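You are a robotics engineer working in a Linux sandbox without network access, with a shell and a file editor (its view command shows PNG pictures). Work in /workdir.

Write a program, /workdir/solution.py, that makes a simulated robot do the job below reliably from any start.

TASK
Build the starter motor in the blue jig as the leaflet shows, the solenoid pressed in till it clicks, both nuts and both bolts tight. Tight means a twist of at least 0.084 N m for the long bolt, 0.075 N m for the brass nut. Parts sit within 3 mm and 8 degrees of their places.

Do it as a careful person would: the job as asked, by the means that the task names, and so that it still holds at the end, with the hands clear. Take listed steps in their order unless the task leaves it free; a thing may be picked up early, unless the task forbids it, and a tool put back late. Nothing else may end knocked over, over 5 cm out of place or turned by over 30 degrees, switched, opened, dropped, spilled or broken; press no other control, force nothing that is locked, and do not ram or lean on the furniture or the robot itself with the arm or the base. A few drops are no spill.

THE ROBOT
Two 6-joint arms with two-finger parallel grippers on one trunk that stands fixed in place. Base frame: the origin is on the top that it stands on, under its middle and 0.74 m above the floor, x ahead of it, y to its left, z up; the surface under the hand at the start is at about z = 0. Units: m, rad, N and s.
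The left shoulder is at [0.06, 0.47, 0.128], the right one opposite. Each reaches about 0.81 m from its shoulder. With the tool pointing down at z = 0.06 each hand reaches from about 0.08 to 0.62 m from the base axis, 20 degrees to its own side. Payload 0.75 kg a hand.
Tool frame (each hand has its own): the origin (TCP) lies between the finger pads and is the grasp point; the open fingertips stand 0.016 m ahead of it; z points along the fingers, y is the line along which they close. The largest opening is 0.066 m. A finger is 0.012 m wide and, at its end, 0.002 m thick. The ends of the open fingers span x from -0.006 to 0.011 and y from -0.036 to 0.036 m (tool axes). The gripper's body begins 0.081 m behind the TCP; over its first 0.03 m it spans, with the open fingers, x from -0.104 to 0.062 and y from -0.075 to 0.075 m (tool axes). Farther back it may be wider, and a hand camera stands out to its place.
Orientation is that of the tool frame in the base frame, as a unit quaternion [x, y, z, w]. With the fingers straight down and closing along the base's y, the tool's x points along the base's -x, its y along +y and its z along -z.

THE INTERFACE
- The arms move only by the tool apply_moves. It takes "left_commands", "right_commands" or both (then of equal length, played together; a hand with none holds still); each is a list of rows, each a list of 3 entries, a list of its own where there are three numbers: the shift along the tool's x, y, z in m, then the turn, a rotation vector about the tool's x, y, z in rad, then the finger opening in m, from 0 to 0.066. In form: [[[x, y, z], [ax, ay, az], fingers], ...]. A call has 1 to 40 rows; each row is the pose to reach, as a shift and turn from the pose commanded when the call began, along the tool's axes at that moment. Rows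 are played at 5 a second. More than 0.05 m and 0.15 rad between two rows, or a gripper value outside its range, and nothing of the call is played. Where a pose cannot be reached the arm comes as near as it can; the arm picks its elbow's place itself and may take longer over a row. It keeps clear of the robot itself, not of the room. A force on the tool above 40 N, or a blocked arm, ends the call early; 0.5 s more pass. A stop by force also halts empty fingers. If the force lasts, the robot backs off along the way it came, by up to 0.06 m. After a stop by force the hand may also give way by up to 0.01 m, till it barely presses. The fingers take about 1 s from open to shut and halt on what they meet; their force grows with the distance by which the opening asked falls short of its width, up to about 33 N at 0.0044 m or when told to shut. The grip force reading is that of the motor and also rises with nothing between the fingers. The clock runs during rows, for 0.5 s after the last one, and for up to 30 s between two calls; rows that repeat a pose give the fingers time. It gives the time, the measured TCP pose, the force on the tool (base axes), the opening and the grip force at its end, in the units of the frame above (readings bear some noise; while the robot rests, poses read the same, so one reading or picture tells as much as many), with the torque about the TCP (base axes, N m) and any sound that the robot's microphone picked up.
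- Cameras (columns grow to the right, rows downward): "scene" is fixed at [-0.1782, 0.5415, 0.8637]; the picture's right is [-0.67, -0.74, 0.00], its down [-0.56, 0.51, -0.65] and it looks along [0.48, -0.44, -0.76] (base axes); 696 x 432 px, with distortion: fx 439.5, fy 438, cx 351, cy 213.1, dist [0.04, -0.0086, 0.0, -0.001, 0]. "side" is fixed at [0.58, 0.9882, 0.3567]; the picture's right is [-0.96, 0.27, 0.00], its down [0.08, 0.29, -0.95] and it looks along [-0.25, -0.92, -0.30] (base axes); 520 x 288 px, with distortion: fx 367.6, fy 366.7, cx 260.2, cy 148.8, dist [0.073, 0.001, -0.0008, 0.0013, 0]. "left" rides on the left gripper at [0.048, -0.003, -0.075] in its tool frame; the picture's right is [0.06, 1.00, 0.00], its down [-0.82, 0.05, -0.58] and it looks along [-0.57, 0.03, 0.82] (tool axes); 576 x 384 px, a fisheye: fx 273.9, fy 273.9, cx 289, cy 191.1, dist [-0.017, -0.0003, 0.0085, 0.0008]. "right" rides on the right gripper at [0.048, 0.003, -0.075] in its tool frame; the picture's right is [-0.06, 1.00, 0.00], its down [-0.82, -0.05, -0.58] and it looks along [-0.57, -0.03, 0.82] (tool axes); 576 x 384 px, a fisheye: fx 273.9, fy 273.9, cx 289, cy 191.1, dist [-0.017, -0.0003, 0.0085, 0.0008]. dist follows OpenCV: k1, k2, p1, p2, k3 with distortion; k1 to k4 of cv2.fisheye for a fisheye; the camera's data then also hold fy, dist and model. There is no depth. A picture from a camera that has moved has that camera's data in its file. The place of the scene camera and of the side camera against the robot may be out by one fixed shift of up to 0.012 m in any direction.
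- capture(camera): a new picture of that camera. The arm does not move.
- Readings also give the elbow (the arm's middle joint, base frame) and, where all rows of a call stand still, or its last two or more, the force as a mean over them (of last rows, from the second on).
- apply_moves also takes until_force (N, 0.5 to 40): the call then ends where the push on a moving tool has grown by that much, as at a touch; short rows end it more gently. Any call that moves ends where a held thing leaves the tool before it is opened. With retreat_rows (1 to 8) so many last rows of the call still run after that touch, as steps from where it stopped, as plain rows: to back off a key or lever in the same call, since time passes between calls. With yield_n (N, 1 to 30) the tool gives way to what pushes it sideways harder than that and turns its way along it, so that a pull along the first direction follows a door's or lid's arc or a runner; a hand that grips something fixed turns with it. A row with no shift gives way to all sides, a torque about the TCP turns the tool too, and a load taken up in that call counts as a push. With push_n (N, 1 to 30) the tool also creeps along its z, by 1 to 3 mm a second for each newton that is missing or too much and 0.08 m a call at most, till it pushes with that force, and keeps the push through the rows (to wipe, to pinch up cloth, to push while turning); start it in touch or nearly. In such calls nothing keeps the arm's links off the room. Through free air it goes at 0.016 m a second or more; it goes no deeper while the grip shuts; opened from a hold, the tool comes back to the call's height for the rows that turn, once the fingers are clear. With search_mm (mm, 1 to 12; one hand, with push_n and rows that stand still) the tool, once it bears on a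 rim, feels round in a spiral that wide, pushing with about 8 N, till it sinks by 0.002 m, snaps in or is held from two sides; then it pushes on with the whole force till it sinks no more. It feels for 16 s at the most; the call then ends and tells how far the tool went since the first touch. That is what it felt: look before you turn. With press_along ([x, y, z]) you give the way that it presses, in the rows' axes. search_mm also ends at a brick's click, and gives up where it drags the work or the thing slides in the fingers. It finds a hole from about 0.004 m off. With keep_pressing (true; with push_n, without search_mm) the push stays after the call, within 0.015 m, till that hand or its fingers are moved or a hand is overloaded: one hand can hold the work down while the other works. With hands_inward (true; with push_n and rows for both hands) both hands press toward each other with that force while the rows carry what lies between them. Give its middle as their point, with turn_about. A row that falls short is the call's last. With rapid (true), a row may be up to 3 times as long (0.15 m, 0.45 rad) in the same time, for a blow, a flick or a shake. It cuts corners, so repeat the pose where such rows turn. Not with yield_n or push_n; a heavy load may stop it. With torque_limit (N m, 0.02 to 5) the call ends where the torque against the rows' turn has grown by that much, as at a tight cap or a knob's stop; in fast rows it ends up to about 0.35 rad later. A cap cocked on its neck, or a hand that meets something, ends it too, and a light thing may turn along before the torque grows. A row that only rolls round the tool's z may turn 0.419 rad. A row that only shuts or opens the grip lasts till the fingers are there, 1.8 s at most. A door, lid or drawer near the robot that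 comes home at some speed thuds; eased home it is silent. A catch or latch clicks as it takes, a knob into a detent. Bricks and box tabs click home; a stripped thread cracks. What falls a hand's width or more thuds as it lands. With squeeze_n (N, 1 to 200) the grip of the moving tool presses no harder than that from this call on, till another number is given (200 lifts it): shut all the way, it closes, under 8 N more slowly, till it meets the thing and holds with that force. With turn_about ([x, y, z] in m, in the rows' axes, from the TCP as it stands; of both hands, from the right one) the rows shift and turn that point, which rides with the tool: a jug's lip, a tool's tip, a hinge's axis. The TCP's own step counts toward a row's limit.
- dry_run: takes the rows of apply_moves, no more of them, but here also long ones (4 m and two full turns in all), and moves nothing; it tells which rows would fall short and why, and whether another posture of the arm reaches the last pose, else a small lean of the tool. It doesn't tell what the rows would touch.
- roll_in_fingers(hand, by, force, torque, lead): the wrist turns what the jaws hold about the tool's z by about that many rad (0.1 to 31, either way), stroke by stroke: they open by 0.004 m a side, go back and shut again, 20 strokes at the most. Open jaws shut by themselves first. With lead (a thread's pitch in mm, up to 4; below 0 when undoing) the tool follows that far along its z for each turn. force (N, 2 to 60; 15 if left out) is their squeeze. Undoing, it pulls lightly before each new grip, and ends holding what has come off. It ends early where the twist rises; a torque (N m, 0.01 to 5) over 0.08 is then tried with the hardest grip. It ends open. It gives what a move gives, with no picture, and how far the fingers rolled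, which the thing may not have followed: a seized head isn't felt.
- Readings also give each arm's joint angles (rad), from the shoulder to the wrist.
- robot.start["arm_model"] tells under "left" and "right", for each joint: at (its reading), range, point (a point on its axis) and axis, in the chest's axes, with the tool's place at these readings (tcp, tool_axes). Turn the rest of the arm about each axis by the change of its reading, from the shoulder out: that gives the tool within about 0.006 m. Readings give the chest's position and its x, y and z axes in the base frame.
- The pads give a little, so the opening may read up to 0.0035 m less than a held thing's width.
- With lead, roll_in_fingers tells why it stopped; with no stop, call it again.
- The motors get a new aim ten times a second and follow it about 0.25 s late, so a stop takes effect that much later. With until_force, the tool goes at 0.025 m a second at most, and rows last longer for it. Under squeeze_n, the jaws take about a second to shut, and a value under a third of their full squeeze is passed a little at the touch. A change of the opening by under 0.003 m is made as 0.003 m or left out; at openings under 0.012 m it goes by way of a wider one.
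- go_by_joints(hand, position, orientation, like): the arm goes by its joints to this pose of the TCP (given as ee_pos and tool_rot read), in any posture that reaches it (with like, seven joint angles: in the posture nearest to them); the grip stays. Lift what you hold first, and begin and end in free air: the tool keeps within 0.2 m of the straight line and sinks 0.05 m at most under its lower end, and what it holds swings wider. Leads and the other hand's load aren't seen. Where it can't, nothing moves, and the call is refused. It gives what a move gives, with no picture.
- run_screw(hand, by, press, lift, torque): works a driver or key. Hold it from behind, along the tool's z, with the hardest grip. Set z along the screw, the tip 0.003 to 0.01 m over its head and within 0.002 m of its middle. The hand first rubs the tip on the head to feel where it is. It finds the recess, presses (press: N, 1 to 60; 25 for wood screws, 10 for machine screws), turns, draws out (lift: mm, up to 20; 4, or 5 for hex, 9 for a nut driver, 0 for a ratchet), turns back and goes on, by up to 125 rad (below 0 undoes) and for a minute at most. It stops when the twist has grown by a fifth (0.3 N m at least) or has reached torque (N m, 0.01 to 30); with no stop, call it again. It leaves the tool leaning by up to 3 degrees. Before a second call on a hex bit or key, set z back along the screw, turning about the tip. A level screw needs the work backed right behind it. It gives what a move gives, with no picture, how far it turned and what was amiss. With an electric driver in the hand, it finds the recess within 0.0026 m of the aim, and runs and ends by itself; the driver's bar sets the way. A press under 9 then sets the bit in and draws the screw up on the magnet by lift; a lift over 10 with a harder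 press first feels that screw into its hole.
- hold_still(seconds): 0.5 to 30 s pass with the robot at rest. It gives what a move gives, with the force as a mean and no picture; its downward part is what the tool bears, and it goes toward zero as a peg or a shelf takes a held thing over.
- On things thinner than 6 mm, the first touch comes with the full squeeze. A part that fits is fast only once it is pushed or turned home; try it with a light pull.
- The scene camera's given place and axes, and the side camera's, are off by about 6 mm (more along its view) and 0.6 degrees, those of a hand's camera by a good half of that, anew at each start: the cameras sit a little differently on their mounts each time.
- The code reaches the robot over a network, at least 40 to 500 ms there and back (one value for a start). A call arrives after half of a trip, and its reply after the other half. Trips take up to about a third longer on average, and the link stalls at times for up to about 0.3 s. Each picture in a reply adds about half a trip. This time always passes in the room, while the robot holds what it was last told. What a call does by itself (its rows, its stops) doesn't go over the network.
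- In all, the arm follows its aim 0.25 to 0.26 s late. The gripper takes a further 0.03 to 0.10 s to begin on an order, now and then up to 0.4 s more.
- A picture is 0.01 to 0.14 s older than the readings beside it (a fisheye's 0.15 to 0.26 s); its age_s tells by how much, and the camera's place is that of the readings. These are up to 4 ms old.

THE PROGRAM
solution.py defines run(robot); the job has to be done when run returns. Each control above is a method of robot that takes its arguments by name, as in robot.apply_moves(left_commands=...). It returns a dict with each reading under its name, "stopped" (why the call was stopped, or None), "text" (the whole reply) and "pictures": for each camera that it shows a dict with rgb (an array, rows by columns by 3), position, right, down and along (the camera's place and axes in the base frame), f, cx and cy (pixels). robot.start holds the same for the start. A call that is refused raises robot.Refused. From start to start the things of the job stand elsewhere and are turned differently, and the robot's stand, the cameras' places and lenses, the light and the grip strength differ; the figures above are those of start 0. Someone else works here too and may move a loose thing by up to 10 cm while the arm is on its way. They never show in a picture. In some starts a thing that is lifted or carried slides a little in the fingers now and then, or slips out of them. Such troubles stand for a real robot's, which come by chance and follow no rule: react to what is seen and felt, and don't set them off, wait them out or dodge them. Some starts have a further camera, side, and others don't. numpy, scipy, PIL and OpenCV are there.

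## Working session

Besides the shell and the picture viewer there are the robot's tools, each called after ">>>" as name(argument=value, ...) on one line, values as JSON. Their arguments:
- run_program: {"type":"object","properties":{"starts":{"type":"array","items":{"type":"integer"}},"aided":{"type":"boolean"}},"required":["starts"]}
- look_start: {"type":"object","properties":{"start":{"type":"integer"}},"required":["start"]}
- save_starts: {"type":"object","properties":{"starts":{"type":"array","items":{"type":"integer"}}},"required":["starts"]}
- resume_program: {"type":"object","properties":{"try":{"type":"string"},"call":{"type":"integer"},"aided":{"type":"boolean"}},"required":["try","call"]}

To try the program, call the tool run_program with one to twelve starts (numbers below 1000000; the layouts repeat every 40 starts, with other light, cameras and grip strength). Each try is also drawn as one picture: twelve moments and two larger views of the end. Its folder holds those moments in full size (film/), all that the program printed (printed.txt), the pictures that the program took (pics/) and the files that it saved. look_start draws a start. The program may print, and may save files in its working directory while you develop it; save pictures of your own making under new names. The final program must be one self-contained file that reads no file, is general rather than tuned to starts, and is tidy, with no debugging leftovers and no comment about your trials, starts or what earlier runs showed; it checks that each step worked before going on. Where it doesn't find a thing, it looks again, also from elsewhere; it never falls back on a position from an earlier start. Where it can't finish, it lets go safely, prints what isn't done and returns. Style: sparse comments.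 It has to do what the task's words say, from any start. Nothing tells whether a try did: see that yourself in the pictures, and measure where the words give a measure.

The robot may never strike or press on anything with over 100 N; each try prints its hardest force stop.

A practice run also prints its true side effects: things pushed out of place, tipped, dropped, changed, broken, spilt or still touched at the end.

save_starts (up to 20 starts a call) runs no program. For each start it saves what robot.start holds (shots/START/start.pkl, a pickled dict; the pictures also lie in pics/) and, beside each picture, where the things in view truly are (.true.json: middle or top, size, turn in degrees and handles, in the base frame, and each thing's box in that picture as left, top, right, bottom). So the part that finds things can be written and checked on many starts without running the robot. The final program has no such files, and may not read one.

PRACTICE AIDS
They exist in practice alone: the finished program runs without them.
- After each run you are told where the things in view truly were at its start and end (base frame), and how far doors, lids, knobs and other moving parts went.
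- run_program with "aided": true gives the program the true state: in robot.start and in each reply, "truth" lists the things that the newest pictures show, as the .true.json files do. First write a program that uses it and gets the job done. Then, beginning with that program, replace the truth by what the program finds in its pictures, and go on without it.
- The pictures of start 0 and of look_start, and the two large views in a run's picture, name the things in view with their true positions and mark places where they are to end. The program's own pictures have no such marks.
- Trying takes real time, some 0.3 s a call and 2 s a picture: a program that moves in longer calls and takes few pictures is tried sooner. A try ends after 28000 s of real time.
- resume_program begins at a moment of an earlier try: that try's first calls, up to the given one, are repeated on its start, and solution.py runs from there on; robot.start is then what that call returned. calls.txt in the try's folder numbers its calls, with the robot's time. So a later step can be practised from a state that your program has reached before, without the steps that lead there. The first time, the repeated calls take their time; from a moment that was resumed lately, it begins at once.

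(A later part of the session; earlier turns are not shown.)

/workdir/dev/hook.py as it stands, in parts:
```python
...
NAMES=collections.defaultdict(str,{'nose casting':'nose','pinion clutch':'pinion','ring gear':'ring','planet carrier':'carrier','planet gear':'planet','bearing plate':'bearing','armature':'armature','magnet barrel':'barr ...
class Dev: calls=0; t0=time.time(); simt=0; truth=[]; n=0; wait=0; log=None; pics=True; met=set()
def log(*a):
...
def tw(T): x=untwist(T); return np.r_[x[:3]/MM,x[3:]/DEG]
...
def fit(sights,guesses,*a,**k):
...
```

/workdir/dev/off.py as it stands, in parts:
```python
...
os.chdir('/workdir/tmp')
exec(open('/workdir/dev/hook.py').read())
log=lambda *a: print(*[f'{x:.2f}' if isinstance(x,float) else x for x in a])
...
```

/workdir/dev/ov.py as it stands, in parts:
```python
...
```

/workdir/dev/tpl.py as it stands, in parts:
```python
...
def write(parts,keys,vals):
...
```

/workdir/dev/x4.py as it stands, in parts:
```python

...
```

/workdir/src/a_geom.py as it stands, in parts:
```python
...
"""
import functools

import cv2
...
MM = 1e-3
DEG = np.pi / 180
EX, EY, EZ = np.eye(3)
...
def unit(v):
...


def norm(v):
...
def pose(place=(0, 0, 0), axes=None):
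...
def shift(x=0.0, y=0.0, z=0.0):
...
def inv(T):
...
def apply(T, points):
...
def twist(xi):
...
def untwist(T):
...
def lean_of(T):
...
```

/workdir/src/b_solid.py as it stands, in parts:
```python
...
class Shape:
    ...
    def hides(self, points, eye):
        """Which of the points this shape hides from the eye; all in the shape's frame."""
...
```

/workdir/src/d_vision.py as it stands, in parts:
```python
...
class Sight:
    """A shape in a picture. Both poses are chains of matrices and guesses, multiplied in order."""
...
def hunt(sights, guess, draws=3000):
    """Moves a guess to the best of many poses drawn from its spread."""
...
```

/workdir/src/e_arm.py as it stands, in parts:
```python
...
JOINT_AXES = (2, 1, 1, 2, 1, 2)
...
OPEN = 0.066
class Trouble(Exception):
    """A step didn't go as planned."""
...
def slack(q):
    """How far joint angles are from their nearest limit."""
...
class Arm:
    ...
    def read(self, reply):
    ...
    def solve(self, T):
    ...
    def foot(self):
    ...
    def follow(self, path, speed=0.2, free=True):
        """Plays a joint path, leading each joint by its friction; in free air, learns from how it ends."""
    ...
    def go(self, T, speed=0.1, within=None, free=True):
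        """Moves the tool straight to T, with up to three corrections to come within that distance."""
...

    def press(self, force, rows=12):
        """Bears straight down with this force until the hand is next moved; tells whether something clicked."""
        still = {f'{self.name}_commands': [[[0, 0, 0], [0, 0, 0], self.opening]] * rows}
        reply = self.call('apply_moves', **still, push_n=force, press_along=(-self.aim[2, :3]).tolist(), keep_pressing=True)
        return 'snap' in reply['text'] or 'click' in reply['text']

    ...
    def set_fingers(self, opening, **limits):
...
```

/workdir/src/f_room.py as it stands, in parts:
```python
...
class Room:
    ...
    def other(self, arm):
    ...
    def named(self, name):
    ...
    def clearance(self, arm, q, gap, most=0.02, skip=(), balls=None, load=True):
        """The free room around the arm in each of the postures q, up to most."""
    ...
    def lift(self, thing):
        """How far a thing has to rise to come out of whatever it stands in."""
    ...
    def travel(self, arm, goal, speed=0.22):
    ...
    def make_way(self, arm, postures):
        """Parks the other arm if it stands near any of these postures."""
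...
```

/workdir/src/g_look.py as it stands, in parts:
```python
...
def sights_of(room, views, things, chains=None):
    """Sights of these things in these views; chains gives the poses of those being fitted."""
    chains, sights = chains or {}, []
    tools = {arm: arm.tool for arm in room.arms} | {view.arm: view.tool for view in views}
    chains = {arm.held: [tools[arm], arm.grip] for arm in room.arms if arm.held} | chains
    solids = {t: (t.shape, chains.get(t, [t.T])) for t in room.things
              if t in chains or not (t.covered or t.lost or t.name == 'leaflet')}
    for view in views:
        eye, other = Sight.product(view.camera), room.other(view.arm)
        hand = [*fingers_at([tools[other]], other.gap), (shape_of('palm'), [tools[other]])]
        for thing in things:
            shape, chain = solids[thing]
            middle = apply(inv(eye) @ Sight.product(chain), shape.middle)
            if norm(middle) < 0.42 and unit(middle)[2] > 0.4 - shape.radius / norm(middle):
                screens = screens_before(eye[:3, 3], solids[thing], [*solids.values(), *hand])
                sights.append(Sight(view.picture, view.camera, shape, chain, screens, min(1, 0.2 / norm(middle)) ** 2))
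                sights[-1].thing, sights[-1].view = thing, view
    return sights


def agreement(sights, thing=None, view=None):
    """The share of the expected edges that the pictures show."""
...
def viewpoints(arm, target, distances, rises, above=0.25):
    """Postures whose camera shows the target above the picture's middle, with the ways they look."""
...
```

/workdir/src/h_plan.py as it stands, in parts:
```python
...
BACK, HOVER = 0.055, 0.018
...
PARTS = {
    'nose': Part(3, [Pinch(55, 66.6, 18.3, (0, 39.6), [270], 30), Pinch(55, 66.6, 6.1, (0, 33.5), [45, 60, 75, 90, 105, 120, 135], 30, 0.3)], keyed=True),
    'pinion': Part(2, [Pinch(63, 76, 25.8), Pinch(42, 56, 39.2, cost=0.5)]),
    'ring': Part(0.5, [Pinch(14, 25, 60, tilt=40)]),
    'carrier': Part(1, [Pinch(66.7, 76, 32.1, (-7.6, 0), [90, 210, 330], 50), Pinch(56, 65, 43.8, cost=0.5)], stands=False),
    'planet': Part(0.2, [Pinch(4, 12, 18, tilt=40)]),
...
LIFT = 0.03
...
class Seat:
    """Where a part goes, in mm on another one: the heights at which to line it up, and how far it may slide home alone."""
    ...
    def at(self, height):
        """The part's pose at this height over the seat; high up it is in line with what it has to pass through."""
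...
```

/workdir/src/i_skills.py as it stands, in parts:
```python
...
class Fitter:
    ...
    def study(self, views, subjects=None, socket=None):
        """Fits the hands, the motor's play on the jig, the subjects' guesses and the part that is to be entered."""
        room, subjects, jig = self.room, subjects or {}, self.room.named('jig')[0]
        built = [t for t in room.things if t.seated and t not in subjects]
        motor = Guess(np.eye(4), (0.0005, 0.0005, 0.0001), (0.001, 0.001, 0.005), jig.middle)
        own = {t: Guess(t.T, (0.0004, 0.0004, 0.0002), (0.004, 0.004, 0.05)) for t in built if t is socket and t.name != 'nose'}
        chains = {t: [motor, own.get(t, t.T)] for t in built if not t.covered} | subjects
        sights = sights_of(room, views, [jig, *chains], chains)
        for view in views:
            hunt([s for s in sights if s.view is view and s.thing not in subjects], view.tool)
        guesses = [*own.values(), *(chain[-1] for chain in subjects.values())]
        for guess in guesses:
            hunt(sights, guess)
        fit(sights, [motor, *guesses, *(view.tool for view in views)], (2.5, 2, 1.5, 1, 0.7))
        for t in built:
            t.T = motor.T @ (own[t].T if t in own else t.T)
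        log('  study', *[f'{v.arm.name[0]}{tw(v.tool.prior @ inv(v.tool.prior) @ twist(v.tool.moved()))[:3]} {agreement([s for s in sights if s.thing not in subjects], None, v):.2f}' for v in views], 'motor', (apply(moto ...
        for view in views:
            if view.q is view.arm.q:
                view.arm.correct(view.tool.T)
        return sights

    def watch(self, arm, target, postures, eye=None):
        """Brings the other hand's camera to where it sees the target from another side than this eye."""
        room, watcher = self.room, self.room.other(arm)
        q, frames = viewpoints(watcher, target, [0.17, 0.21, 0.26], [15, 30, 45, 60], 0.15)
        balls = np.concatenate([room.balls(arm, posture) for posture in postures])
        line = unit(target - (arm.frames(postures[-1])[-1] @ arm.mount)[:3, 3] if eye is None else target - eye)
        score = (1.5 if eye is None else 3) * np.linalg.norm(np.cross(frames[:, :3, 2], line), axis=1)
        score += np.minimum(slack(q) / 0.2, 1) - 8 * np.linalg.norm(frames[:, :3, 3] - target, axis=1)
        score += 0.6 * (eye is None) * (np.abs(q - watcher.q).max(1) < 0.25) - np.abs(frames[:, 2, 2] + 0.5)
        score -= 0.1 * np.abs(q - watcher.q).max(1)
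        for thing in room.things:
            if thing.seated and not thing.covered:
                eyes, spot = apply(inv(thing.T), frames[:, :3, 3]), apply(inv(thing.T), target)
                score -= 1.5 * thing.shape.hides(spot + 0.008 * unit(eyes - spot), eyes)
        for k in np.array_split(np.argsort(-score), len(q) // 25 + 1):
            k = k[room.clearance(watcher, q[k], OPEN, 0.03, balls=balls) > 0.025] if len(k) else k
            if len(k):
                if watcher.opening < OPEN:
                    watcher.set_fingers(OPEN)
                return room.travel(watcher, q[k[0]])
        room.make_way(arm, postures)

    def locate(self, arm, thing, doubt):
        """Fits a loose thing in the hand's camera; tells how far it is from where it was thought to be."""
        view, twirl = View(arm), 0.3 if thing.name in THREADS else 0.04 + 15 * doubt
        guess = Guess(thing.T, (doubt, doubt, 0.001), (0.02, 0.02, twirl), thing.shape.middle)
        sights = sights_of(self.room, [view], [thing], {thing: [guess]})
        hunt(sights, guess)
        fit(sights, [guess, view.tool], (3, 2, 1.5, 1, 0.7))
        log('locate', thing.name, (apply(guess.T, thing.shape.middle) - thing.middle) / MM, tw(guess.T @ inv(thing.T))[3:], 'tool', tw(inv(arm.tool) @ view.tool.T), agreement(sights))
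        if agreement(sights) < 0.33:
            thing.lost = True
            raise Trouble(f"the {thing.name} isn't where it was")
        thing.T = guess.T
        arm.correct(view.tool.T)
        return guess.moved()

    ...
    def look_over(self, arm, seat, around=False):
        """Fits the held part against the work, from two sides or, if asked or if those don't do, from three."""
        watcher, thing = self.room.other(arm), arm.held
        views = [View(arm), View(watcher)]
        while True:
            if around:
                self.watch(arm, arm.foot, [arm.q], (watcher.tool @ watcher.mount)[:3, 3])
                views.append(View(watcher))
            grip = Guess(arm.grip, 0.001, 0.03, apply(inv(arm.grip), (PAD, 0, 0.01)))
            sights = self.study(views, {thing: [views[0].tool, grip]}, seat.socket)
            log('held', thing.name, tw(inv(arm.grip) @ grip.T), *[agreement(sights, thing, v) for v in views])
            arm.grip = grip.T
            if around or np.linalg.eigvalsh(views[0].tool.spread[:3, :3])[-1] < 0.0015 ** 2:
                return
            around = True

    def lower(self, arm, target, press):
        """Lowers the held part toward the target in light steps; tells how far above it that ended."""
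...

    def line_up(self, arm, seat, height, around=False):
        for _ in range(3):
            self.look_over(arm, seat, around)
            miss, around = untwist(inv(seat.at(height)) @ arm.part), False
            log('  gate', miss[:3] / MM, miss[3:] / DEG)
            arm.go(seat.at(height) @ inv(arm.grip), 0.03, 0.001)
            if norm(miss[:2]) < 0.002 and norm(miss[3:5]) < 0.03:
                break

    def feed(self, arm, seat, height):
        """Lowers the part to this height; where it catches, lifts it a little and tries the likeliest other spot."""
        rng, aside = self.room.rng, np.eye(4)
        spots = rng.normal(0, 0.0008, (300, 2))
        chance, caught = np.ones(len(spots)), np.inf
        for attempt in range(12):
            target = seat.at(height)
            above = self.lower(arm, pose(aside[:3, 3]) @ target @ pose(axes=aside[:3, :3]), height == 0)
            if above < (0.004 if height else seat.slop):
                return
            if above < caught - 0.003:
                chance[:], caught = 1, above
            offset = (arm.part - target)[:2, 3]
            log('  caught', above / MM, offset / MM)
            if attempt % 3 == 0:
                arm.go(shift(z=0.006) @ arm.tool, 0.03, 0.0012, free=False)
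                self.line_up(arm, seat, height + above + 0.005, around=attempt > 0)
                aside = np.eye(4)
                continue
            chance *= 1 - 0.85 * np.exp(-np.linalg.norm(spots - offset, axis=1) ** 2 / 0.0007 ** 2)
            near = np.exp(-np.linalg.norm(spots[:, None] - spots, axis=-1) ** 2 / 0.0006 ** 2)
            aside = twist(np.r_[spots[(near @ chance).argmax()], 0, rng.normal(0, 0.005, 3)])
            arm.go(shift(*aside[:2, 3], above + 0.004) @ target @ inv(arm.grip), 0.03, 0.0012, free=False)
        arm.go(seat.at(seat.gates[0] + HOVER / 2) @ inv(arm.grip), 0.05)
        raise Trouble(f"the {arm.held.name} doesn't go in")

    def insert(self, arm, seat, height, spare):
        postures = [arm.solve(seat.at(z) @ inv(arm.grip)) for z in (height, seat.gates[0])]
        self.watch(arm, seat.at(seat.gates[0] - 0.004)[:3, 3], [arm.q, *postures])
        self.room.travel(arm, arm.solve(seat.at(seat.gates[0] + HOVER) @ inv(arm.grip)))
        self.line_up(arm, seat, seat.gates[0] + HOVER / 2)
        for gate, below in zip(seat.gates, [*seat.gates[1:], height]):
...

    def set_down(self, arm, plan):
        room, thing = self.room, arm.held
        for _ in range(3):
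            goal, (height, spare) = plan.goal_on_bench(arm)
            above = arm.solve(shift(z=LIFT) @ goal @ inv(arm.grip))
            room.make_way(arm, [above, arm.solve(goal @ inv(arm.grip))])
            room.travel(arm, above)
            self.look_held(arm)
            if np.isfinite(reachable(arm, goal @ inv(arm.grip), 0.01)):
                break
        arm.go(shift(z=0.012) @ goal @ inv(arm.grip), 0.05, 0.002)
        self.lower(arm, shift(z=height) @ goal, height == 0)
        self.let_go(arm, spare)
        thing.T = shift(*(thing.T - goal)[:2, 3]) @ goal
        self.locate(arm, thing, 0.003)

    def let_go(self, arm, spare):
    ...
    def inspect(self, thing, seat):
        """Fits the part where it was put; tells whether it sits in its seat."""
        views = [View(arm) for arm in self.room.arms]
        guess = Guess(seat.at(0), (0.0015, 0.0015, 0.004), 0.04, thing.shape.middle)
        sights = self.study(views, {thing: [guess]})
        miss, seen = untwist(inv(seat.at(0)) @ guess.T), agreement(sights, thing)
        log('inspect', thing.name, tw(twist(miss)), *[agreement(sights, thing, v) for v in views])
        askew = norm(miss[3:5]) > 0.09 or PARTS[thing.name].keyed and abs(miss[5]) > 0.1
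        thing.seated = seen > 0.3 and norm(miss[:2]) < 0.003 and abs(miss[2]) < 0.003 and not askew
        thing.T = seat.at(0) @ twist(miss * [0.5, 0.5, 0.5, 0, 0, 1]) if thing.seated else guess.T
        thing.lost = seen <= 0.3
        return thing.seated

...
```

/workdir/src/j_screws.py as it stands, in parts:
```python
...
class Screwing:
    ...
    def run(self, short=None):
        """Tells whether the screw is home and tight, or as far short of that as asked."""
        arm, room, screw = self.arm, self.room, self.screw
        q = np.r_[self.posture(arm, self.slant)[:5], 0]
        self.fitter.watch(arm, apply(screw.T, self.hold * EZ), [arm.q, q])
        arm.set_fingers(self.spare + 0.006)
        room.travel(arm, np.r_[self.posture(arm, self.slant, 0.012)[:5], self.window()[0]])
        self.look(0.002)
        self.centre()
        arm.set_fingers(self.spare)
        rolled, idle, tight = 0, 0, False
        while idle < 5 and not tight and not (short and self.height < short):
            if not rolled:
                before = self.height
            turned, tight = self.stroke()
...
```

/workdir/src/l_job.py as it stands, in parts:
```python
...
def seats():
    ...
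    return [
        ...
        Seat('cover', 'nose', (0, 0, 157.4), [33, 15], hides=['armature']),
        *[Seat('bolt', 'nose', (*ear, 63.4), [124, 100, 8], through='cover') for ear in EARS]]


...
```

View /workdir/tmp/o.png

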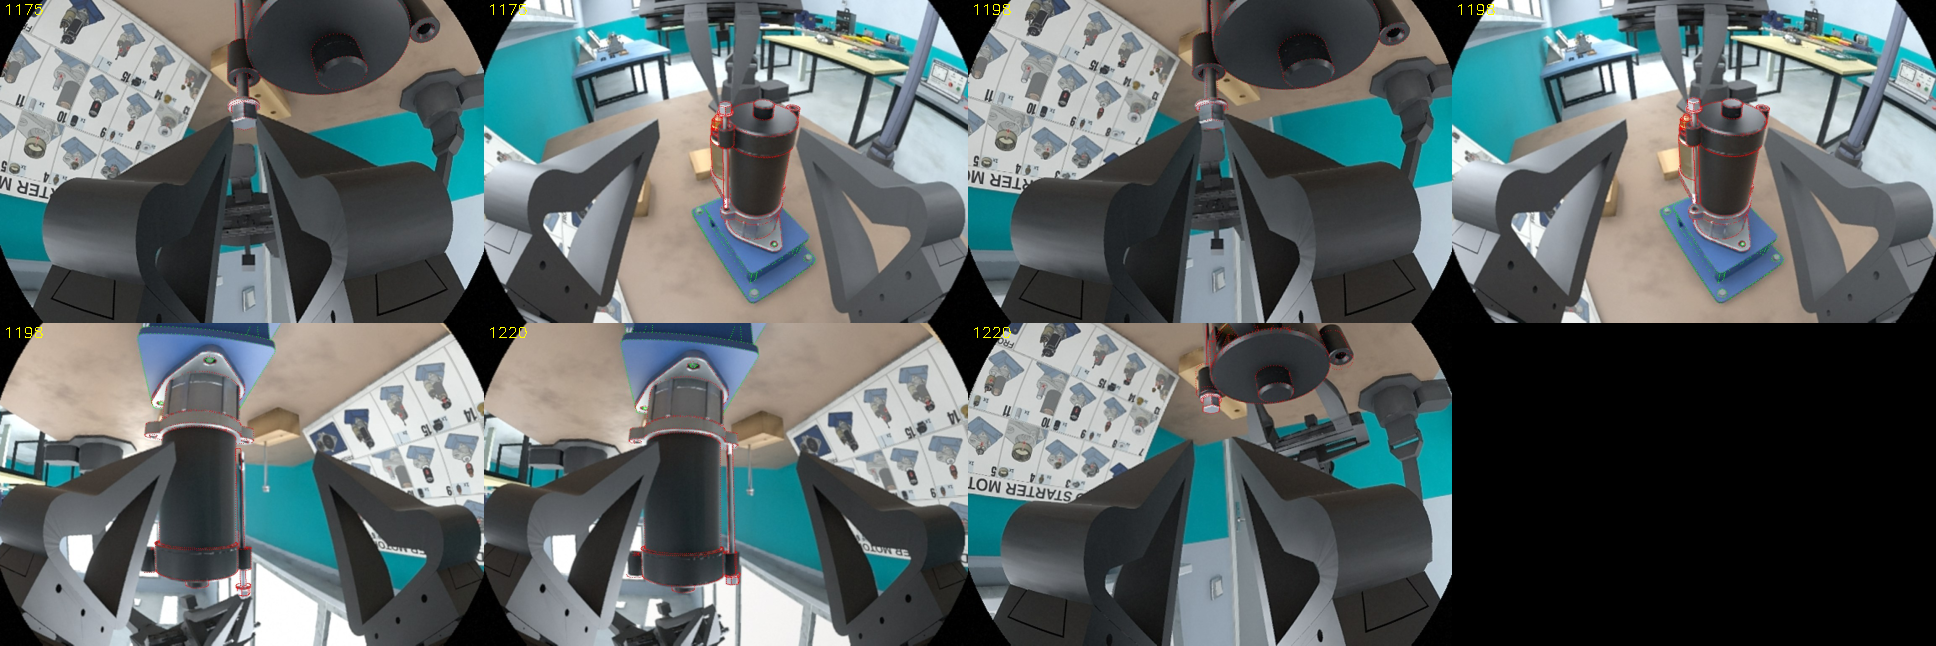

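```bash
cd /workdir; grep -v "stroke\|centre\|tighten" runs/045_start10/log.txt | cut -c1-190 | sed -n 1,90p; head -c 600 runs/046_start10/met.txt
```

```text
[1082 0s] CHECKPOINT bolt 1082 real 1 wait 0 cpu 1
[1082 0s] plan right [np.int64(12), np.int64(1)] True -0.80 -0.80 [ 0. 20.]
[1085 1438s] locate bolt [-0.1  1.5  0.2] [ -0.6  -0.9 -29.6] tool [ 1.2  0.2  0.8 -0.3 -0.1  0.1] 0.67
[1085 1438s] TROUBLE the bolt is turned otherwise than it seemed
[1085 1438s] plan right [np.int64(16), np.int64(1)] True -0.81 -0.80 [ 0. 20.]
[1088 1441s] locate bolt [-0.  -0.2  0.1] [ 0.6 -1.   0.9] tool [ 0.8  0.1  0.9 -0.3  0.2  0.2] 0.51
[1090 1443s] locate bolt [-0.2  0.1 -0. ] [-0.5  0.3 -1.2] tool [ 0.1 -0.2 -0.2  0.1 -0.  -0. ] 0.50
[1091 1445s] at grasp [-0.3  0.2 -0.4  0.1 -0.2 -0.2] [1.6 0.6 3.4]
[1093 1447s] gap 10.00 10.40 33.00 [-0.3  0.5  1.2  0.  -0.3  0.1]
[1095 1449s] held bolt [ 7.3 11.5  2.1  3.8 -2.6 -2. ] 0.51
[1095 1449s] insert -0.00 [0. 6.]
[1096 1450s] route True 27 tilt 0.00 [ 0.3  0.3  1.4  0.7  1.3 -1.6] [ 0.8  0.3  0.8  0.4  1.4 -0.6] 0.14
[1100 1454s]   study r[-5.8 -4.8  3.8] 0.00 l[-0.4 -0.3  1. ] 0.64 motor [ 0.  -0.3] [ 0.5 -0.6  0.1]
[1100 1454s] held bolt [-2.  -2.6  0.3 -1.4  1.2  0.1] 0.64 0.68
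[1103 1465s]   study r[ 0.  -3.9  0.5] 0.00 l[-0.1 -0.3  1.1] 0.63 l[1.2 0.  1. ] 0.60 motor [-0.  -0.4] [-0.4  0.3 -0.5]
[1103 1465s] held bolt [-2.1 -3.6  0.2 -1.8  1.1  0.3] 0.66 0.68 0.63
[1103 1465s]   gate [-9.6 -6.1 10.3] [-3.5  2.2  0.2]
[1109 1470s]   study r[-0.3  1.2  1. ] 0.00 l[ 1.1 -0.3  0.2] 0.60 motor [0.1 0. ] [-0.4  0.7 -0.3]
[1109 1470s] held bolt [ 0.6  0.9  0.8  0.2 -0.1  0.6] 0.66 0.56
[1112 1481s]   study r[0.  1.2 2.2] 0.00 l[ 1.4 -0.3  0.4] 0.60 l[-0.8  1.2 -1.1] 0.61 motor [ 0.2 -0. ] [-0.  -0.1 -0. ]
[1112 1481s] held bolt [ 0.3  0.9  0.1  0.3 -0.   0.7] 0.66 0.55 0.57
[1112 1481s]   gate [ 1.1 -0.3 -0.4] [0.3 0.7 1.2]
[1119 1486s]   study r[-1.6 -1.9 -1. ] 0.00 l[0.7 0.7 0.1] 0.62 motor [-0.2  0. ] [ 0.3 -0.6  0.8]
[1119 1486s] held bolt [-0.2 -1.2  0.2 -0.7  0.  -1.3] 0.66 0.62
[1122 1498s]   study r[-0.8 -1.3 -0. ] 0.00 l[0.8 1.  0.2] 0.62 l[ 1.4  0.3 -1.2] 0.62 motor [-0.1 -0.1] [-0.1  0.  -0.5]
[1122 1498s] held bolt [ 0.5  0.7  0.2  0.2 -0.1 -0.9] 0.67 0.62 0.58
[1122 1498s]   gate [-0.5 -1.5  0.8] [-1.2 -0.6 -2. ]
[1127 1504s]   lower 11.01 [ 0.8 -1.4 -1.4] [8.3 8.8 7.2] 10.00
[1128 1505s]   lower 0.00 [ 0.6 -0.6 -1. ] [8.3 7.8 5.7] 10.00
[1134 1508s]   study r[ 1.7  1.4 -0.1] 0.97 l[0.4 0.6 1.4] 0.62 motor [-0.   0.3] [ 0.1 -0.1 -1.8]
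[1134 1508s] held bolt [-2.  -2.5 -0.5 -0.7  0.7  0.2] 0.67 0.55
[1134 1508s]   gate [ 0.7 -1.1 -2.4] [0.1 0.  0.4]
[1136 1511s]   lower 80.79 [-0.1 -0.8 -0.6] [7.6 8.3 5.9] 10.00
[1137 1512s]   lower 68.74 [-1.   0.1  0.8] [7.1 8.2 4.5] 10.00
[1138 1514s]   lower 57.92 [-0.4 -0.3  1.9] [6.6 7.1 5. ] 10.00
[1139 1515s]   lower 47.86 [ 0.2  0.9 -0.7] [7.2 7.4 3.3] 10.00
[1140 1517s]   lower 35.39 [-0.7  0.  -1. ] [6.4 6.9 3.8] 10.00
[1141 1518s]   lower 22.93 [-0.7  1.  -0.4] [7.1 7.5 3.1] 10.00
[1142 1519s]   lower 11.25 [-0.9  0.7 -0.2] [6.6 7.3 2. ] 10.00
[1143 1521s]   lower 0.00 [-0.8  1.2  0.7] [7.1 6.7 2.8] 10.00
[1146 1522s]   study r[-0.7 -0.3 -3.2] 0.53 l[0.5 0.7 0.4] 0.62 motor [-0.  0.] [-0.   0.1  3.6]
[1146 1522s] held bolt [-0.4 -1.1 -0.4 -0.6  0.2  0.5] 0.67 0.53
[1146 1522s]   gate [1.8 0.3 1.8] [-0.4 -0.5  0.8]
[1149 1525s]   lower 0.00 [1.  0.4 2.4] [ 0.  -3.9 11.5] 10.00
[1149 1525s] down [-1.1  0.   2.4 -0.7  0.3 -0.4]
[1154 1529s]   study l[-0.4  0.3 -0.1] 0.60 r[ 0.2  0.8 -0.1] 0.57 motor [0.1 0.3]
[1154 1529s] inspect bolt [ 0.6  2.9  1.2  1.3 -0.5  0.8] 0.51 0.63
[1154 1529s] CHECKPOINT placed 1154 real 107 wait 98 cpu 9
[1154 1529s] driver 1 12.00 -0.06
[1159 1534s]   study r[ 1.3 -2.7 -0.9] 0.61 l[ 1.8  2.  -1.8] 0.57 motor [-0.2  0. ] [ 0.5  0.2 -0.9]
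[1159 1534s]   look 7.62 [ 0.1 -0.1  7.4 -0.3 -0.2 -1. ] 0.59 0.50 [(0.173, -126.0)]
[1192 1571s]   study r[1.6 0.7 0. ] 0.60 l[ 2.  -1.2 -1.3] 0.58 motor [ 0.2 -0.2] [-0.3 -0.2  0.3]
[1192 1571s]   look 6.68 [  0.2  -0.1   7.2  -0.1   0.2 153.2] 0.45 0.48 [(0.172, -72.0)]
[1211 1596s]   study r[-0.4  0.2 -0. ] 0.59 l[ 0.9 -0.5 -0.7] 0.58 motor [0.1 0. ] [ 0.   0.1 -0. ]
[1211 1596s]   look 6.53 [  0.2   0.    6.6   0.1   0.1 149.6] 0.46 0.52 [(0.172, -13.0)]
[1247 1635s]   study r[ 0.1 -0.2 -0.2] 0.59 l[ 0.5  0.2 -0.3] 0.58 motor [ 0.1 -0.1] [ 0.  -0.1  0. ]
[1247 1635s]   look 5.96 [  0.1  -0.1   5.5   0.1   0.1 148.7] 0.46 0.53 [(0.171, 50.0)]
[1271 1664s]   study r[-0.   0.  -0.2] 0.59 l[ 0.3  0.  -0.2] 0.58 motor [ 0.  -0.2] [-0.2 -0.1  0. ]
[1271 1664s]   look 4.85 [ -0.1  -0.2   4.5  -0.    0.  168.5] 0.53 0.53 [(0.17, 109.0)]
[1293 1689s]   study r[-0.  -0.2 -0.2] 0.54 l[ 0.1  0.3 -0.1] 0.58 motor [-0.5 -0.3] [-0.3  0.  -0. ]
[1293 1689s]   look 4.06 [ -0.7  -0.5   4.3   0.   -0.2 133.9] 0.48 0.00 [(0.169, -73.0)]
[1301 1696s]   study r[ 0.4 -0.3  0.7] 0.60 l[ 0.1 -0.2 -0.1] 0.58 motor [-0.1  0.6] [ 0.7  0.4 -0.2]
[1301 1696s]   look 4.27 [  0.5   1.    5.3  -0.1   0.2 145.9] 0.53 0.38 [(0.169, -82.0)]
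[1331 1730s]   study r[ 0.8  0.4 -0.2] 0.58 l[ 0.   0.  -0.4] 0.58 motor [ 0.3 -0.2] [-0.4 -0.7  0.2]
[1331 1730s]   look 4.66 [  0.2  -0.2   3.7   0.    0.1 171.8] 0.55 0.54 [(0.169, -10.0)]
[1357 1760s]   study r[ 0.2 -0.3 -0.4] 0.57 l[-0.1  0.1  0.2] 0.58 motor [ 0.1 -0.1] [0.  0.1 0. ]
[1357 1760s]   look 2.93 [  0.1  -0.1   2.6   0.    0.  164.4] 0.54 0.60 [(0.168, 47.0)]
[1391 1796s]   study r[ 0.1 -0.4 -0.5] 0.56 l[-0.9 -0.1 -1.2] 0.55 motor [ 0.  -0.2] [-0.   1.   0.4]
[1391 1796s]   look 1.87 [ -0.2  -0.3   1.5  -0.1  -0.  145.1] 0.56 0.61 [(0.167, 134.0)]
[1404 1811s]   reply apply_moves stopped in row 2 (right hand): the torque grew by the amount asked; the commanded pose is now the measured one stopped in row 2 (right hand): the torque grew
[1411 1822s]   reply apply_moves stopped in row 2 (right hand): the torque grew by the amount asked; the commanded pose is now the measured one stopped in row 2 (right hand): the torque grew
[1413 1826s]   reply apply_moves stopped in row 5 (right hand): the torque grew by the amount asked; the commanded pose is now the measured one stopped in row 5 (right hand): the torque grew
[1414 1827s]   reply apply_moves stopped in row 3 (right hand): the torque grew by the amount asked; the commanded pose is now the measured one stopped in row 3 (right hand): the torque grew
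[1417 1828s]   study r[ 1.1 -0.8  0.4] 0.56 l[-0.2  0.3 -0.6] 0.54 motor [-0.4  0.4] [ 0.1 -0.6 -1.1]
[1417 1828s]   look 1.29 [ -0.4   0.5   0.3  -0.2   0.2 167.5] 0.62 0.61 [(0.167, 99.0)]
[1418 1830s] TRUTH [([0.367, -0.03, 0.167], 99.0, 0), ([0.463, -0.236, 0.071], -110.0, 0)]
[1418 1830s] CHECKPOINT end 1418 real 511 wait 495 cpu 17
{'name': 'nose casting', 'centre': [0.323, -0.045, 0.079], 'size': [0.156, 0.104, 0.07], 'yaw': -90.0, 'tilt': 0, 'foot_top_z': [0.044, 0.114]}
{'name': 'armature', 'centre': [0.325, -0.03, 0.167], 'size': [0.045, 0.045, 0.12], 'yaw': -73.0, 'tilt': 0, 'foot_top_z': [0.107, 0.227]}
{'name': 'magnet barrel', 'centre': [0.325, -0.03, 0.155], 'size': [0.066, 0.066, 0.09], 'yaw': 127.0, 'tilt': 0, 'foot_top_z': [0.11, 0.2]}
{'name': 'brush plate', 'centre': [0.324, -0.051, 0.198], 'size': [0.108, 0.066, 0.031], 'yaw': -91.0, 'tilt': 0, 'foot_top_z': [0.182, 0.213]}
{'name': 'brush cover', 'centre'
```

```bash
cd /workdir; python3 dev/ov.py 045 3 1.5 420,0,720,360 1090 1095 ; cp tmp/o.png tmp/o1.png; python3 dev/ov.py 046 3 0.55 - 1105 1114; ls runs/046_start10/pics | head -5; ls runs/046_start10 | head -30
```

```text
1168_left.json
1168_left.png
1171_right.json
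1171_right.png
1174_right.json
calls.txt
film
film.png
log.txt
met.txt
ov
pics
printed.txt
solution.py
state_1082.pkl
```

View /workdir/tmp/o1.png

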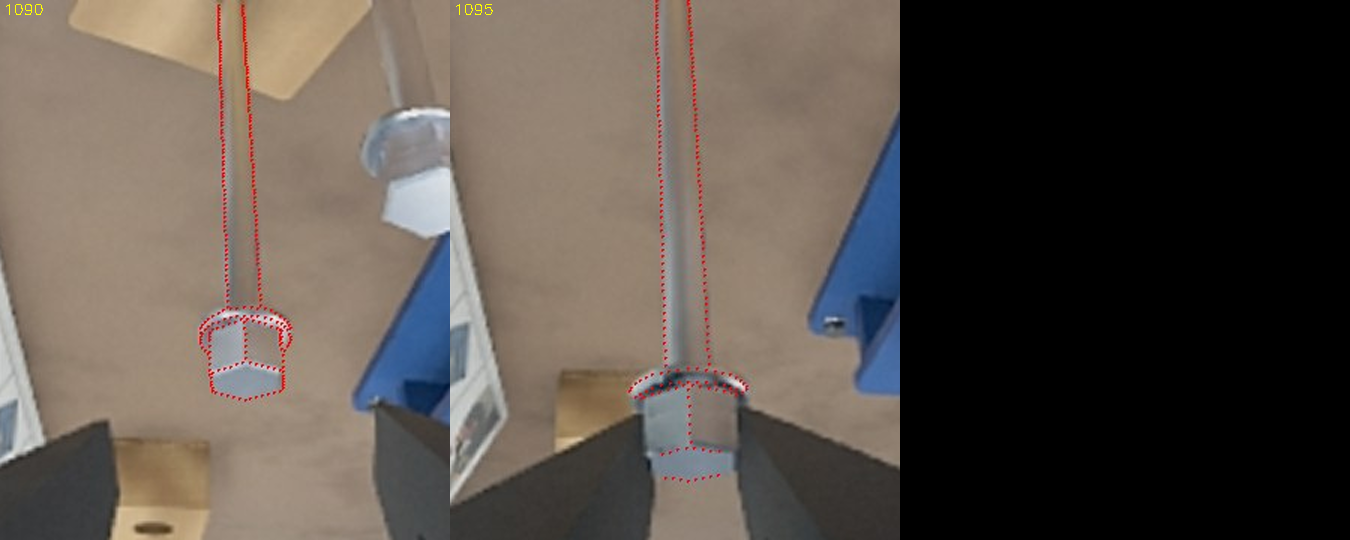

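View /workdir/tmp/o.png

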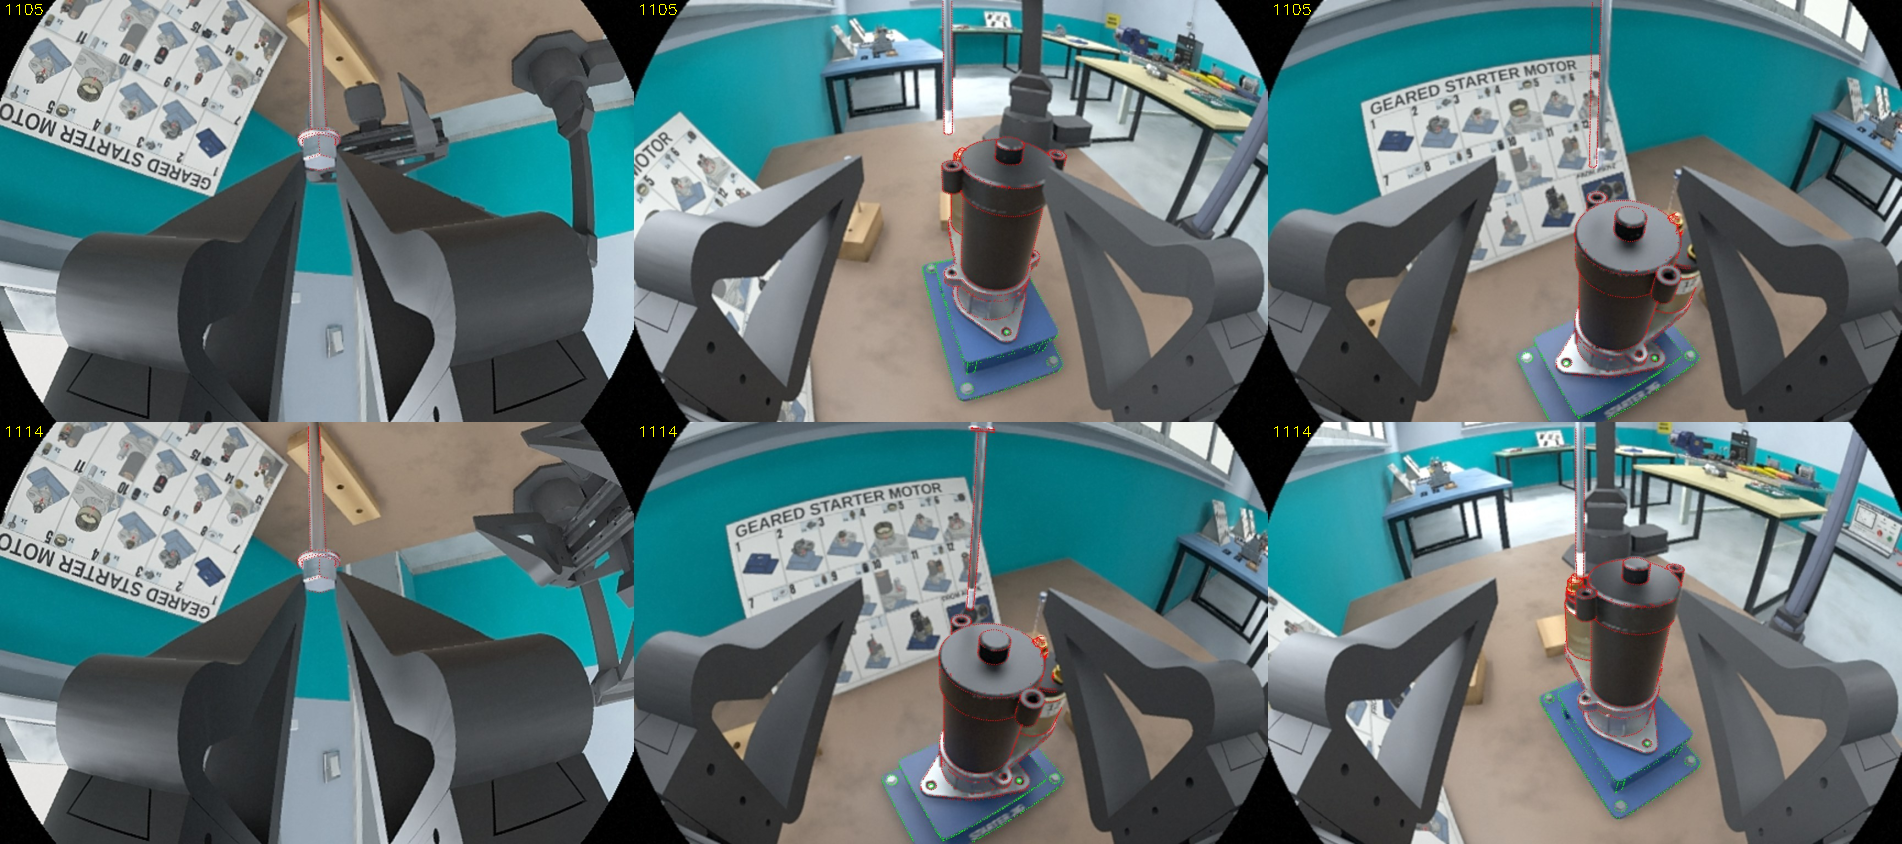

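```bash
cd /workdir; cp -r src tmp/src_bak2; python3 - <<'E'
import re
def sub(f,a,b,n=1):
    s=open(f).read(); assert s.count(a)>=1,(f,a); open(f,'w').write(s.replace(a,b) if n==0 else s.replace(a,b,n))
f='src/e_arm.py'
sub(f,'''    def press(self, force, rows=12):''','''    def nudge(self, spot, free=True):
        """Brings the held part's foot to a spot nearby with the three large joints, which move most finely."""
        ways = [np.cross(T[:3, axis], self.foot - T[:3, 3]) for T, axis in zip(self.frames(self.q), JOINT_AXES[:3])]
        self.follow([self.q + np.r_[np.linalg.solve(np.transpose(ways), spot - self.foot), 0, 0, 0]], 0.03, free)

    def hover(self, T, within=0.0004):
        """Brings the held part to a pose nearby, its foot as exactly as can be."""
        if norm(untwist(inv(T) @ self.part) * [1, 1, 1, 0.3, 0.3, 0.1]) > 0.003:
            self.go(T @ inv(self.grip), 0.03, free=False)
        for _ in range(4):
            if norm((T[:3, 3] - self.foot) * [1, 1, 0.4]) > within:
                self.nudge(T[:3, 3])

    def press(self, force, rows=12):''')
f='src/g_look.py'
sub(f,'''                sights.append(Sight(view.picture, view.camera, shape, chain, screens, min(1, 0.2 / norm(middle)) ** 2))
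''','''                trust = 0.15 if thing is view.arm.held and thing.name == 'bolt' else min(1, 0.2 / norm(middle)) ** 2
                sights.append(Sight(view.picture, view.camera, shape, chain, screens, trust))
''')
f='src/i_skills.py'
s=open(f).read()
a=s.index("        for view in views:\n            hunt([s for s in sights if s.view is view"); b=s.index("        fit(sights, [motor")
s=s[:a]+'''        for view in views:
            hunt([s for s in sights if s.view is view and s.thing not in subjects], view.tool)
        guesses = [*own.values(), *(chain[-1] for chain in subjects.values())]
        for guess in [*own.values(), *(link for chain in subjects.values() for link in chain * len(chain))]:
            hunt(sights, guess)
'''+s[b:]
a=s.index("    def watch("); b=s.index("    def locate(")
s=s[:a]+'''    def watch(self, arm, target, postures, way, anew=False):
        """Brings the other hand's camera to where it sees the target, looking along this way or against it."""
        room, watcher = self.room, self.room.other(arm)
        q, frames = viewpoints(watcher, target, [0.15, 0.18, 0.21, 0.26], [15, 30, 45, 60], 0.15)
        balls = np.concatenate([room.balls(arm, posture) for posture in postures])
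        score = (3 if anew else 1.5) * np.abs(frames[:, :3, 2] @ unit(way * [1, 1, 0])) - np.abs(frames[:, 2, 2] + 0.5)
        score += np.minimum(slack(q) / 0.2, 1) - 8 * np.linalg.norm(frames[:, :3, 3] - target, axis=1)
        score += 0.4 * (not anew) * (np.abs(q - watcher.q).max(1) < 0.25) - 0.1 * np.abs(q - watcher.q).max(1)
        for thing in room.things:
            if thing.seated and not thing.covered:
                eyes, spot = apply(inv(thing.T), frames[:, :3, 3]), apply(inv(thing.T), target)
                score -= 1.5 * thing.shape.hides(spot + 0.008 * unit(eyes - spot), eyes)
        if watcher.opening < OPEN:
            watcher.set_fingers(OPEN)
        batches = np.array_split(np.argsort(-score), len(q) // 25 + 1) if len(q) else []
        free = (k[room.clearance(watcher, q[k], OPEN, 0.03, balls=balls) > 0.025] for k in batches)
        for k in itertools.islice((k[0] for k in free if len(k)), 4):
            with contextlib.suppress(Trouble):
                return room.travel(watcher, q[k])
        room.make_way(arm, postures)

'''+s[b:]
s=s.replace("self.watch(arm, arm.foot, [arm.q], (watcher.tool @ watcher.mount)[:3, 3])","self.watch(arm, arm.foot, [arm.q], np.cross((watcher.tool @ watcher.mount)[:3, 2], EZ), True)")
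s=s.replace('''            log('held', thing.name, tw(inv(arm.grip) @ grip.T), *[agreement(sights, thing, v) for v in views])
            arm.grip = grip.T
''','''            log('held', thing.name, tw(inv(arm.grip) @ grip.T), *[agreement(sights, thing, v) for v in views], dev_true(self.room, thing, arm.tool @ grip.T))
            arm.grip = grip.T
''')
a=s.index("    def line_up("); b=s.index("    def set_down(")
s=s[:a]+'''    def line_up(self, arm, seat, height, around=False):
        for _ in range(3):
            self.look_over(arm, seat, around or seat.name == 'bolt')
            miss, around = untwist(inv(seat.at(height)) @ arm.part), False
            log('  gate', miss[:3] / MM, miss[3:] / DEG)
            arm.hover(seat.at(height))
            if norm(miss[:2]) < 0.0025 and norm(miss[3:5]) < 0.03:
                break

    def enter(self, arm, target, press):
        """Dips the held part into the opening under it and lowers it; tells how far above the target that ended."""
        spot = np.r_[target[:2, 3], max(arm.foot[2] - 0.009, target[2, 3] - 0.001)]
        log('  enter', (arm.foot - target[:3, 3]) / MM)
        arm.nudge(spot, free=False)
        log('  entered', (arm.foot - spot) / MM, arm.force)
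        return arm.foot[2] - target[2, 3] if arm.foot[2] > spot[2] + 0.0035 else self.lower(arm, target, press)

    def feed(self, arm, seat, height):
        """Lowers the part to this height; where it catches, lifts it a little and tries the likeliest other spot."""
        rng, aside = self.room.rng, np.eye(4)
        spots = rng.normal(0, 0.0008, (300, 2))
        chance, caught = np.ones(len(spots)), np.inf
        for attempt in range(12):
            target = seat.at(height)
            above = self.enter(arm, pose(aside[:3, 3]) @ target @ pose(axes=aside[:3, :3]), height == 0)
            if above < (0.004 if height else seat.slop):
                return
            if above < caught - 0.003:
                chance[:], caught = 1, above
            log('  caught', above / MM, (arm.part - target)[:2, 3] / MM)
            arm.go(shift(*aside[:2, 3], above + 0.005) @ target @ inv(arm.grip), 0.03, free=False)
            chance *= 1 - 0.7 * np.exp(-np.linalg.norm(spots - aside[:2, 3], axis=1) ** 2 / 0.0007 ** 2)
            if attempt % 3 == 0 or seat.name == 'bolt':
                self.line_up(arm, seat, height + above + 0.004, around=attempt > 0)
            if attempt:
                near = np.exp(-np.linalg.norm(spots[:, None] - spots, axis=-1) ** 2 / 0.0006 ** 2)
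                aside = twist(np.r_[spots[(near @ chance).argmax()], 0, rng.normal(0, 0.005, 3)])
                arm.hover(shift(*aside[:2, 3], above + 0.004) @ seat.at(height))
        raise Trouble(f"the {arm.held.name} doesn't go in")

    def insert(self, arm, seat, height, spare):
        postures = [arm.solve(seat.at(z) @ inv(arm.grip)) for z in (height, seat.gates[0])]
        across, watched = arm.frames(postures[0])[-1][:3, 1], seat.gates[0]
        self.watch(arm, seat.at(watched - 0.004)[:3, 3], [arm.q, *postures], across)
        self.room.travel(arm, arm.solve(seat.at(watched + HOVER) @ inv(arm.grip)))
        self.line_up(arm, seat, watched + HOVER / 2)
        for gate, below in zip(seat.gates, [*seat.gates[1:], height]):
            arm.hover(seat.at(gate), 0.001)
            if gate < watched - 0.05:
                self.watch(arm, seat.at(gate - 0.004)[:3, 3], postures, across)
            self.line_up(arm, seat, gate)
            self.feed(arm, seat, below)
        log('down', tw(inv(seat.at(0)) @ arm.part))
        self.let_go(arm, spare)

    def withdraw(self, arm):
        """Lifts the held part out of whatever it is in."""
        arm.held.T = arm.part
        if (rise := self.room.lift(arm.held)) > LIFT or arm.foot[2] < 0.3:
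            with contextlib.suppress(Trouble):
                arm.go(shift(z=rise) @ arm.tool, 0.05)

'''+s[b:]
s=s.replace('''        askew = norm(miss[3:5]) > 0.09 or PARTS[thing.name].keyed and abs(miss[5]) > 0.1
        thing.seated = seen > 0.3 and norm(miss[:2]) < 0.003 and abs(miss[2]) < 0.003 and not askew
''','''        askew = norm(miss[3:5]) > 0.09 or PARTS[thing.name].keyed and abs(miss[5]) > 0.1
        aside = min(norm(apply(twist(miss), z * EZ)[:2]) for z in (0, thing.shape.high[2]))
        thing.seated = seen > 0.3 and aside < 0.003 and abs(miss[2]) < 0.003 and not askew
''')
open(f,'w').write(s)
sub('src/a_geom.py','import functools\n','import contextlib\nimport functools\nimport itertools\n')
sub('src/j_screws.py','self.fitter.watch(arm, apply(screw.T, self.hold * EZ), [arm.q, q])','self.fitter.watch(arm, apply(screw.T, self.hold * EZ), [arm.q, q], arm.frames(q)[-1][:3, 1])')
sub('src/l_job.py',"Seat('bolt', 'nose', (*ear, 63.4), [124, 100, 8], through='cover')","Seat('bolt', 'nose', (*ear, 63.9), [123, 7], slop=2.8, through='cover')")
s=open('dev/hook.py').read()
s+='''
def dev_true(room,thing,T):
    n=[t for t in Dev.truth if t['name']=='nose casting']; mine=room.named('nose')
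    if n and mine and mine[0].seated: Dev.off=mine[0].middle-n[0]['centre']
    m=apply(T,thing.shape.middle)-getattr(Dev,'off',0)
    return [('est-true',(m-t['centre'])/MM,t['tilt'],round(lean_of(T)/DEG,1)) for t in Dev.truth if NAMES[t['name']]==thing.name and norm(t['centre']-m)<0.02]
'''
open('dev/hook.py','w').write(s)
E
grep -n "watch(" src/*; dev/go.sh 043 1082 'STOP=3' x4.py
```

```text
src/i_skills.py:31:    def watch(self, arm, target, postures, way, anew=False):
src/i_skills.py:117:                self.watch(arm, arm.foot, [arm.q], np.cross((watcher.tool @ watcher.mount)[:3, 2], EZ), True)
src/i_skills.py:182:        self.watch(arm, seat.at(watched - 0.004)[:3, 3], [arm.q, *postures], across)
src/i_skills.py:188:                self.watch(arm, seat.at(gate - 0.004)[:3, 3], postures, across)
src/j_screws.py:118:        self.fitter.watch(arm, apply(screw.T, self.hold * EZ), [arm.q, q], arm.frames(q)[-1][:3, 1])
```

>>> resume_program(try="043_start10", call=1082, aided=true)

```text
start 10: the program ran to its end; ended at 1708 s after 212 calls; force stops 0; side effects: none; picture: runs/047_start10/film.png
truly, at the start (base frame, m): nose casting middle [0.315, 0.212, 0.035], turned -102.0 degrees; pinion clutch middle [0.567, 0.224, 0.038], turned -176.0 degrees; ring gear middle [0.583, 0.362, 0.013], turned -61.0 degrees; planet carrier middle [0.252, 0.357, 0.038], turned 127.0 degrees; planet gear middle [0.239, 0.086, 0.006], turned -24.0 degrees; planet gear middle [0.184, 0.111, 0.006], turned 162.0 degrees; planet gear middle [0.206, 0.251, 0.006], turned 96.0 degrees; bearing plate middle [0.442, 0.015, 0.005], turned 166.0 degrees; armature middle [0.472, 0.42, 0.06], turned -100.0 degrees; magnet barrel middle [0.583, -0.402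, 0.045], turned 69.0 degrees; solenoid plunger middle [0.224, -0.331, 0.022], turned -32.0 degrees; brush plate middle [0.252, -0.21, 0.016], turned -154.0 degrees; brush cover middle [0.19, -0.082, 0.02], turned -88.0 degrees; new solenoid middle [0.398, -0.414, 0.026], turned 106.0 degrees; long bolt middle [0.478, -0.195, 0.071], turned -111.0 degrees; long bolt middle [0.463, -0.236, 0.071], turned -111.0 degrees
truly, at the end (base frame, m): nose casting middle [0.323, -0.045, 0.079], turned -91.0 degrees; armature middle [0.325, -0.03, 0.167], turned -74.0 degrees; magnet barrel middle [0.325, -0.03, 0.155], turned 127.0 degrees; brush plate middle [0.324, -0.051, 0.198], turned -91.0 degrees; brush cover middle [0.325, -0.03, 0.22], turned -91.0 degrees; new solenoid middle [0.324, -0.094, 0.153], turned -91.0 degrees; long bolt middle [0.367, -0.031, 0.173], turned -130.0 degrees; long bolt middle [0.283, -0.03, 0.173], turned -67.0 degrees; brass nut middle [0.34, -0.096, 0.19], turned 90.0 degrees; brass nut middle [0.308, -0.096, 0.188], turned 64.0 degrees; shaft block middle [0.48, 0.24, 0.021], turned -90.0 degrees; starter leaflet middle [0.644, -0.034, 0.133], turned -89.0 degrees; square block middle [0.296, -0.234, 0.012], turned -101.0 degrees; bolt block middle [0.471, -0.215, 0.021], turned -111.0 degrees
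```

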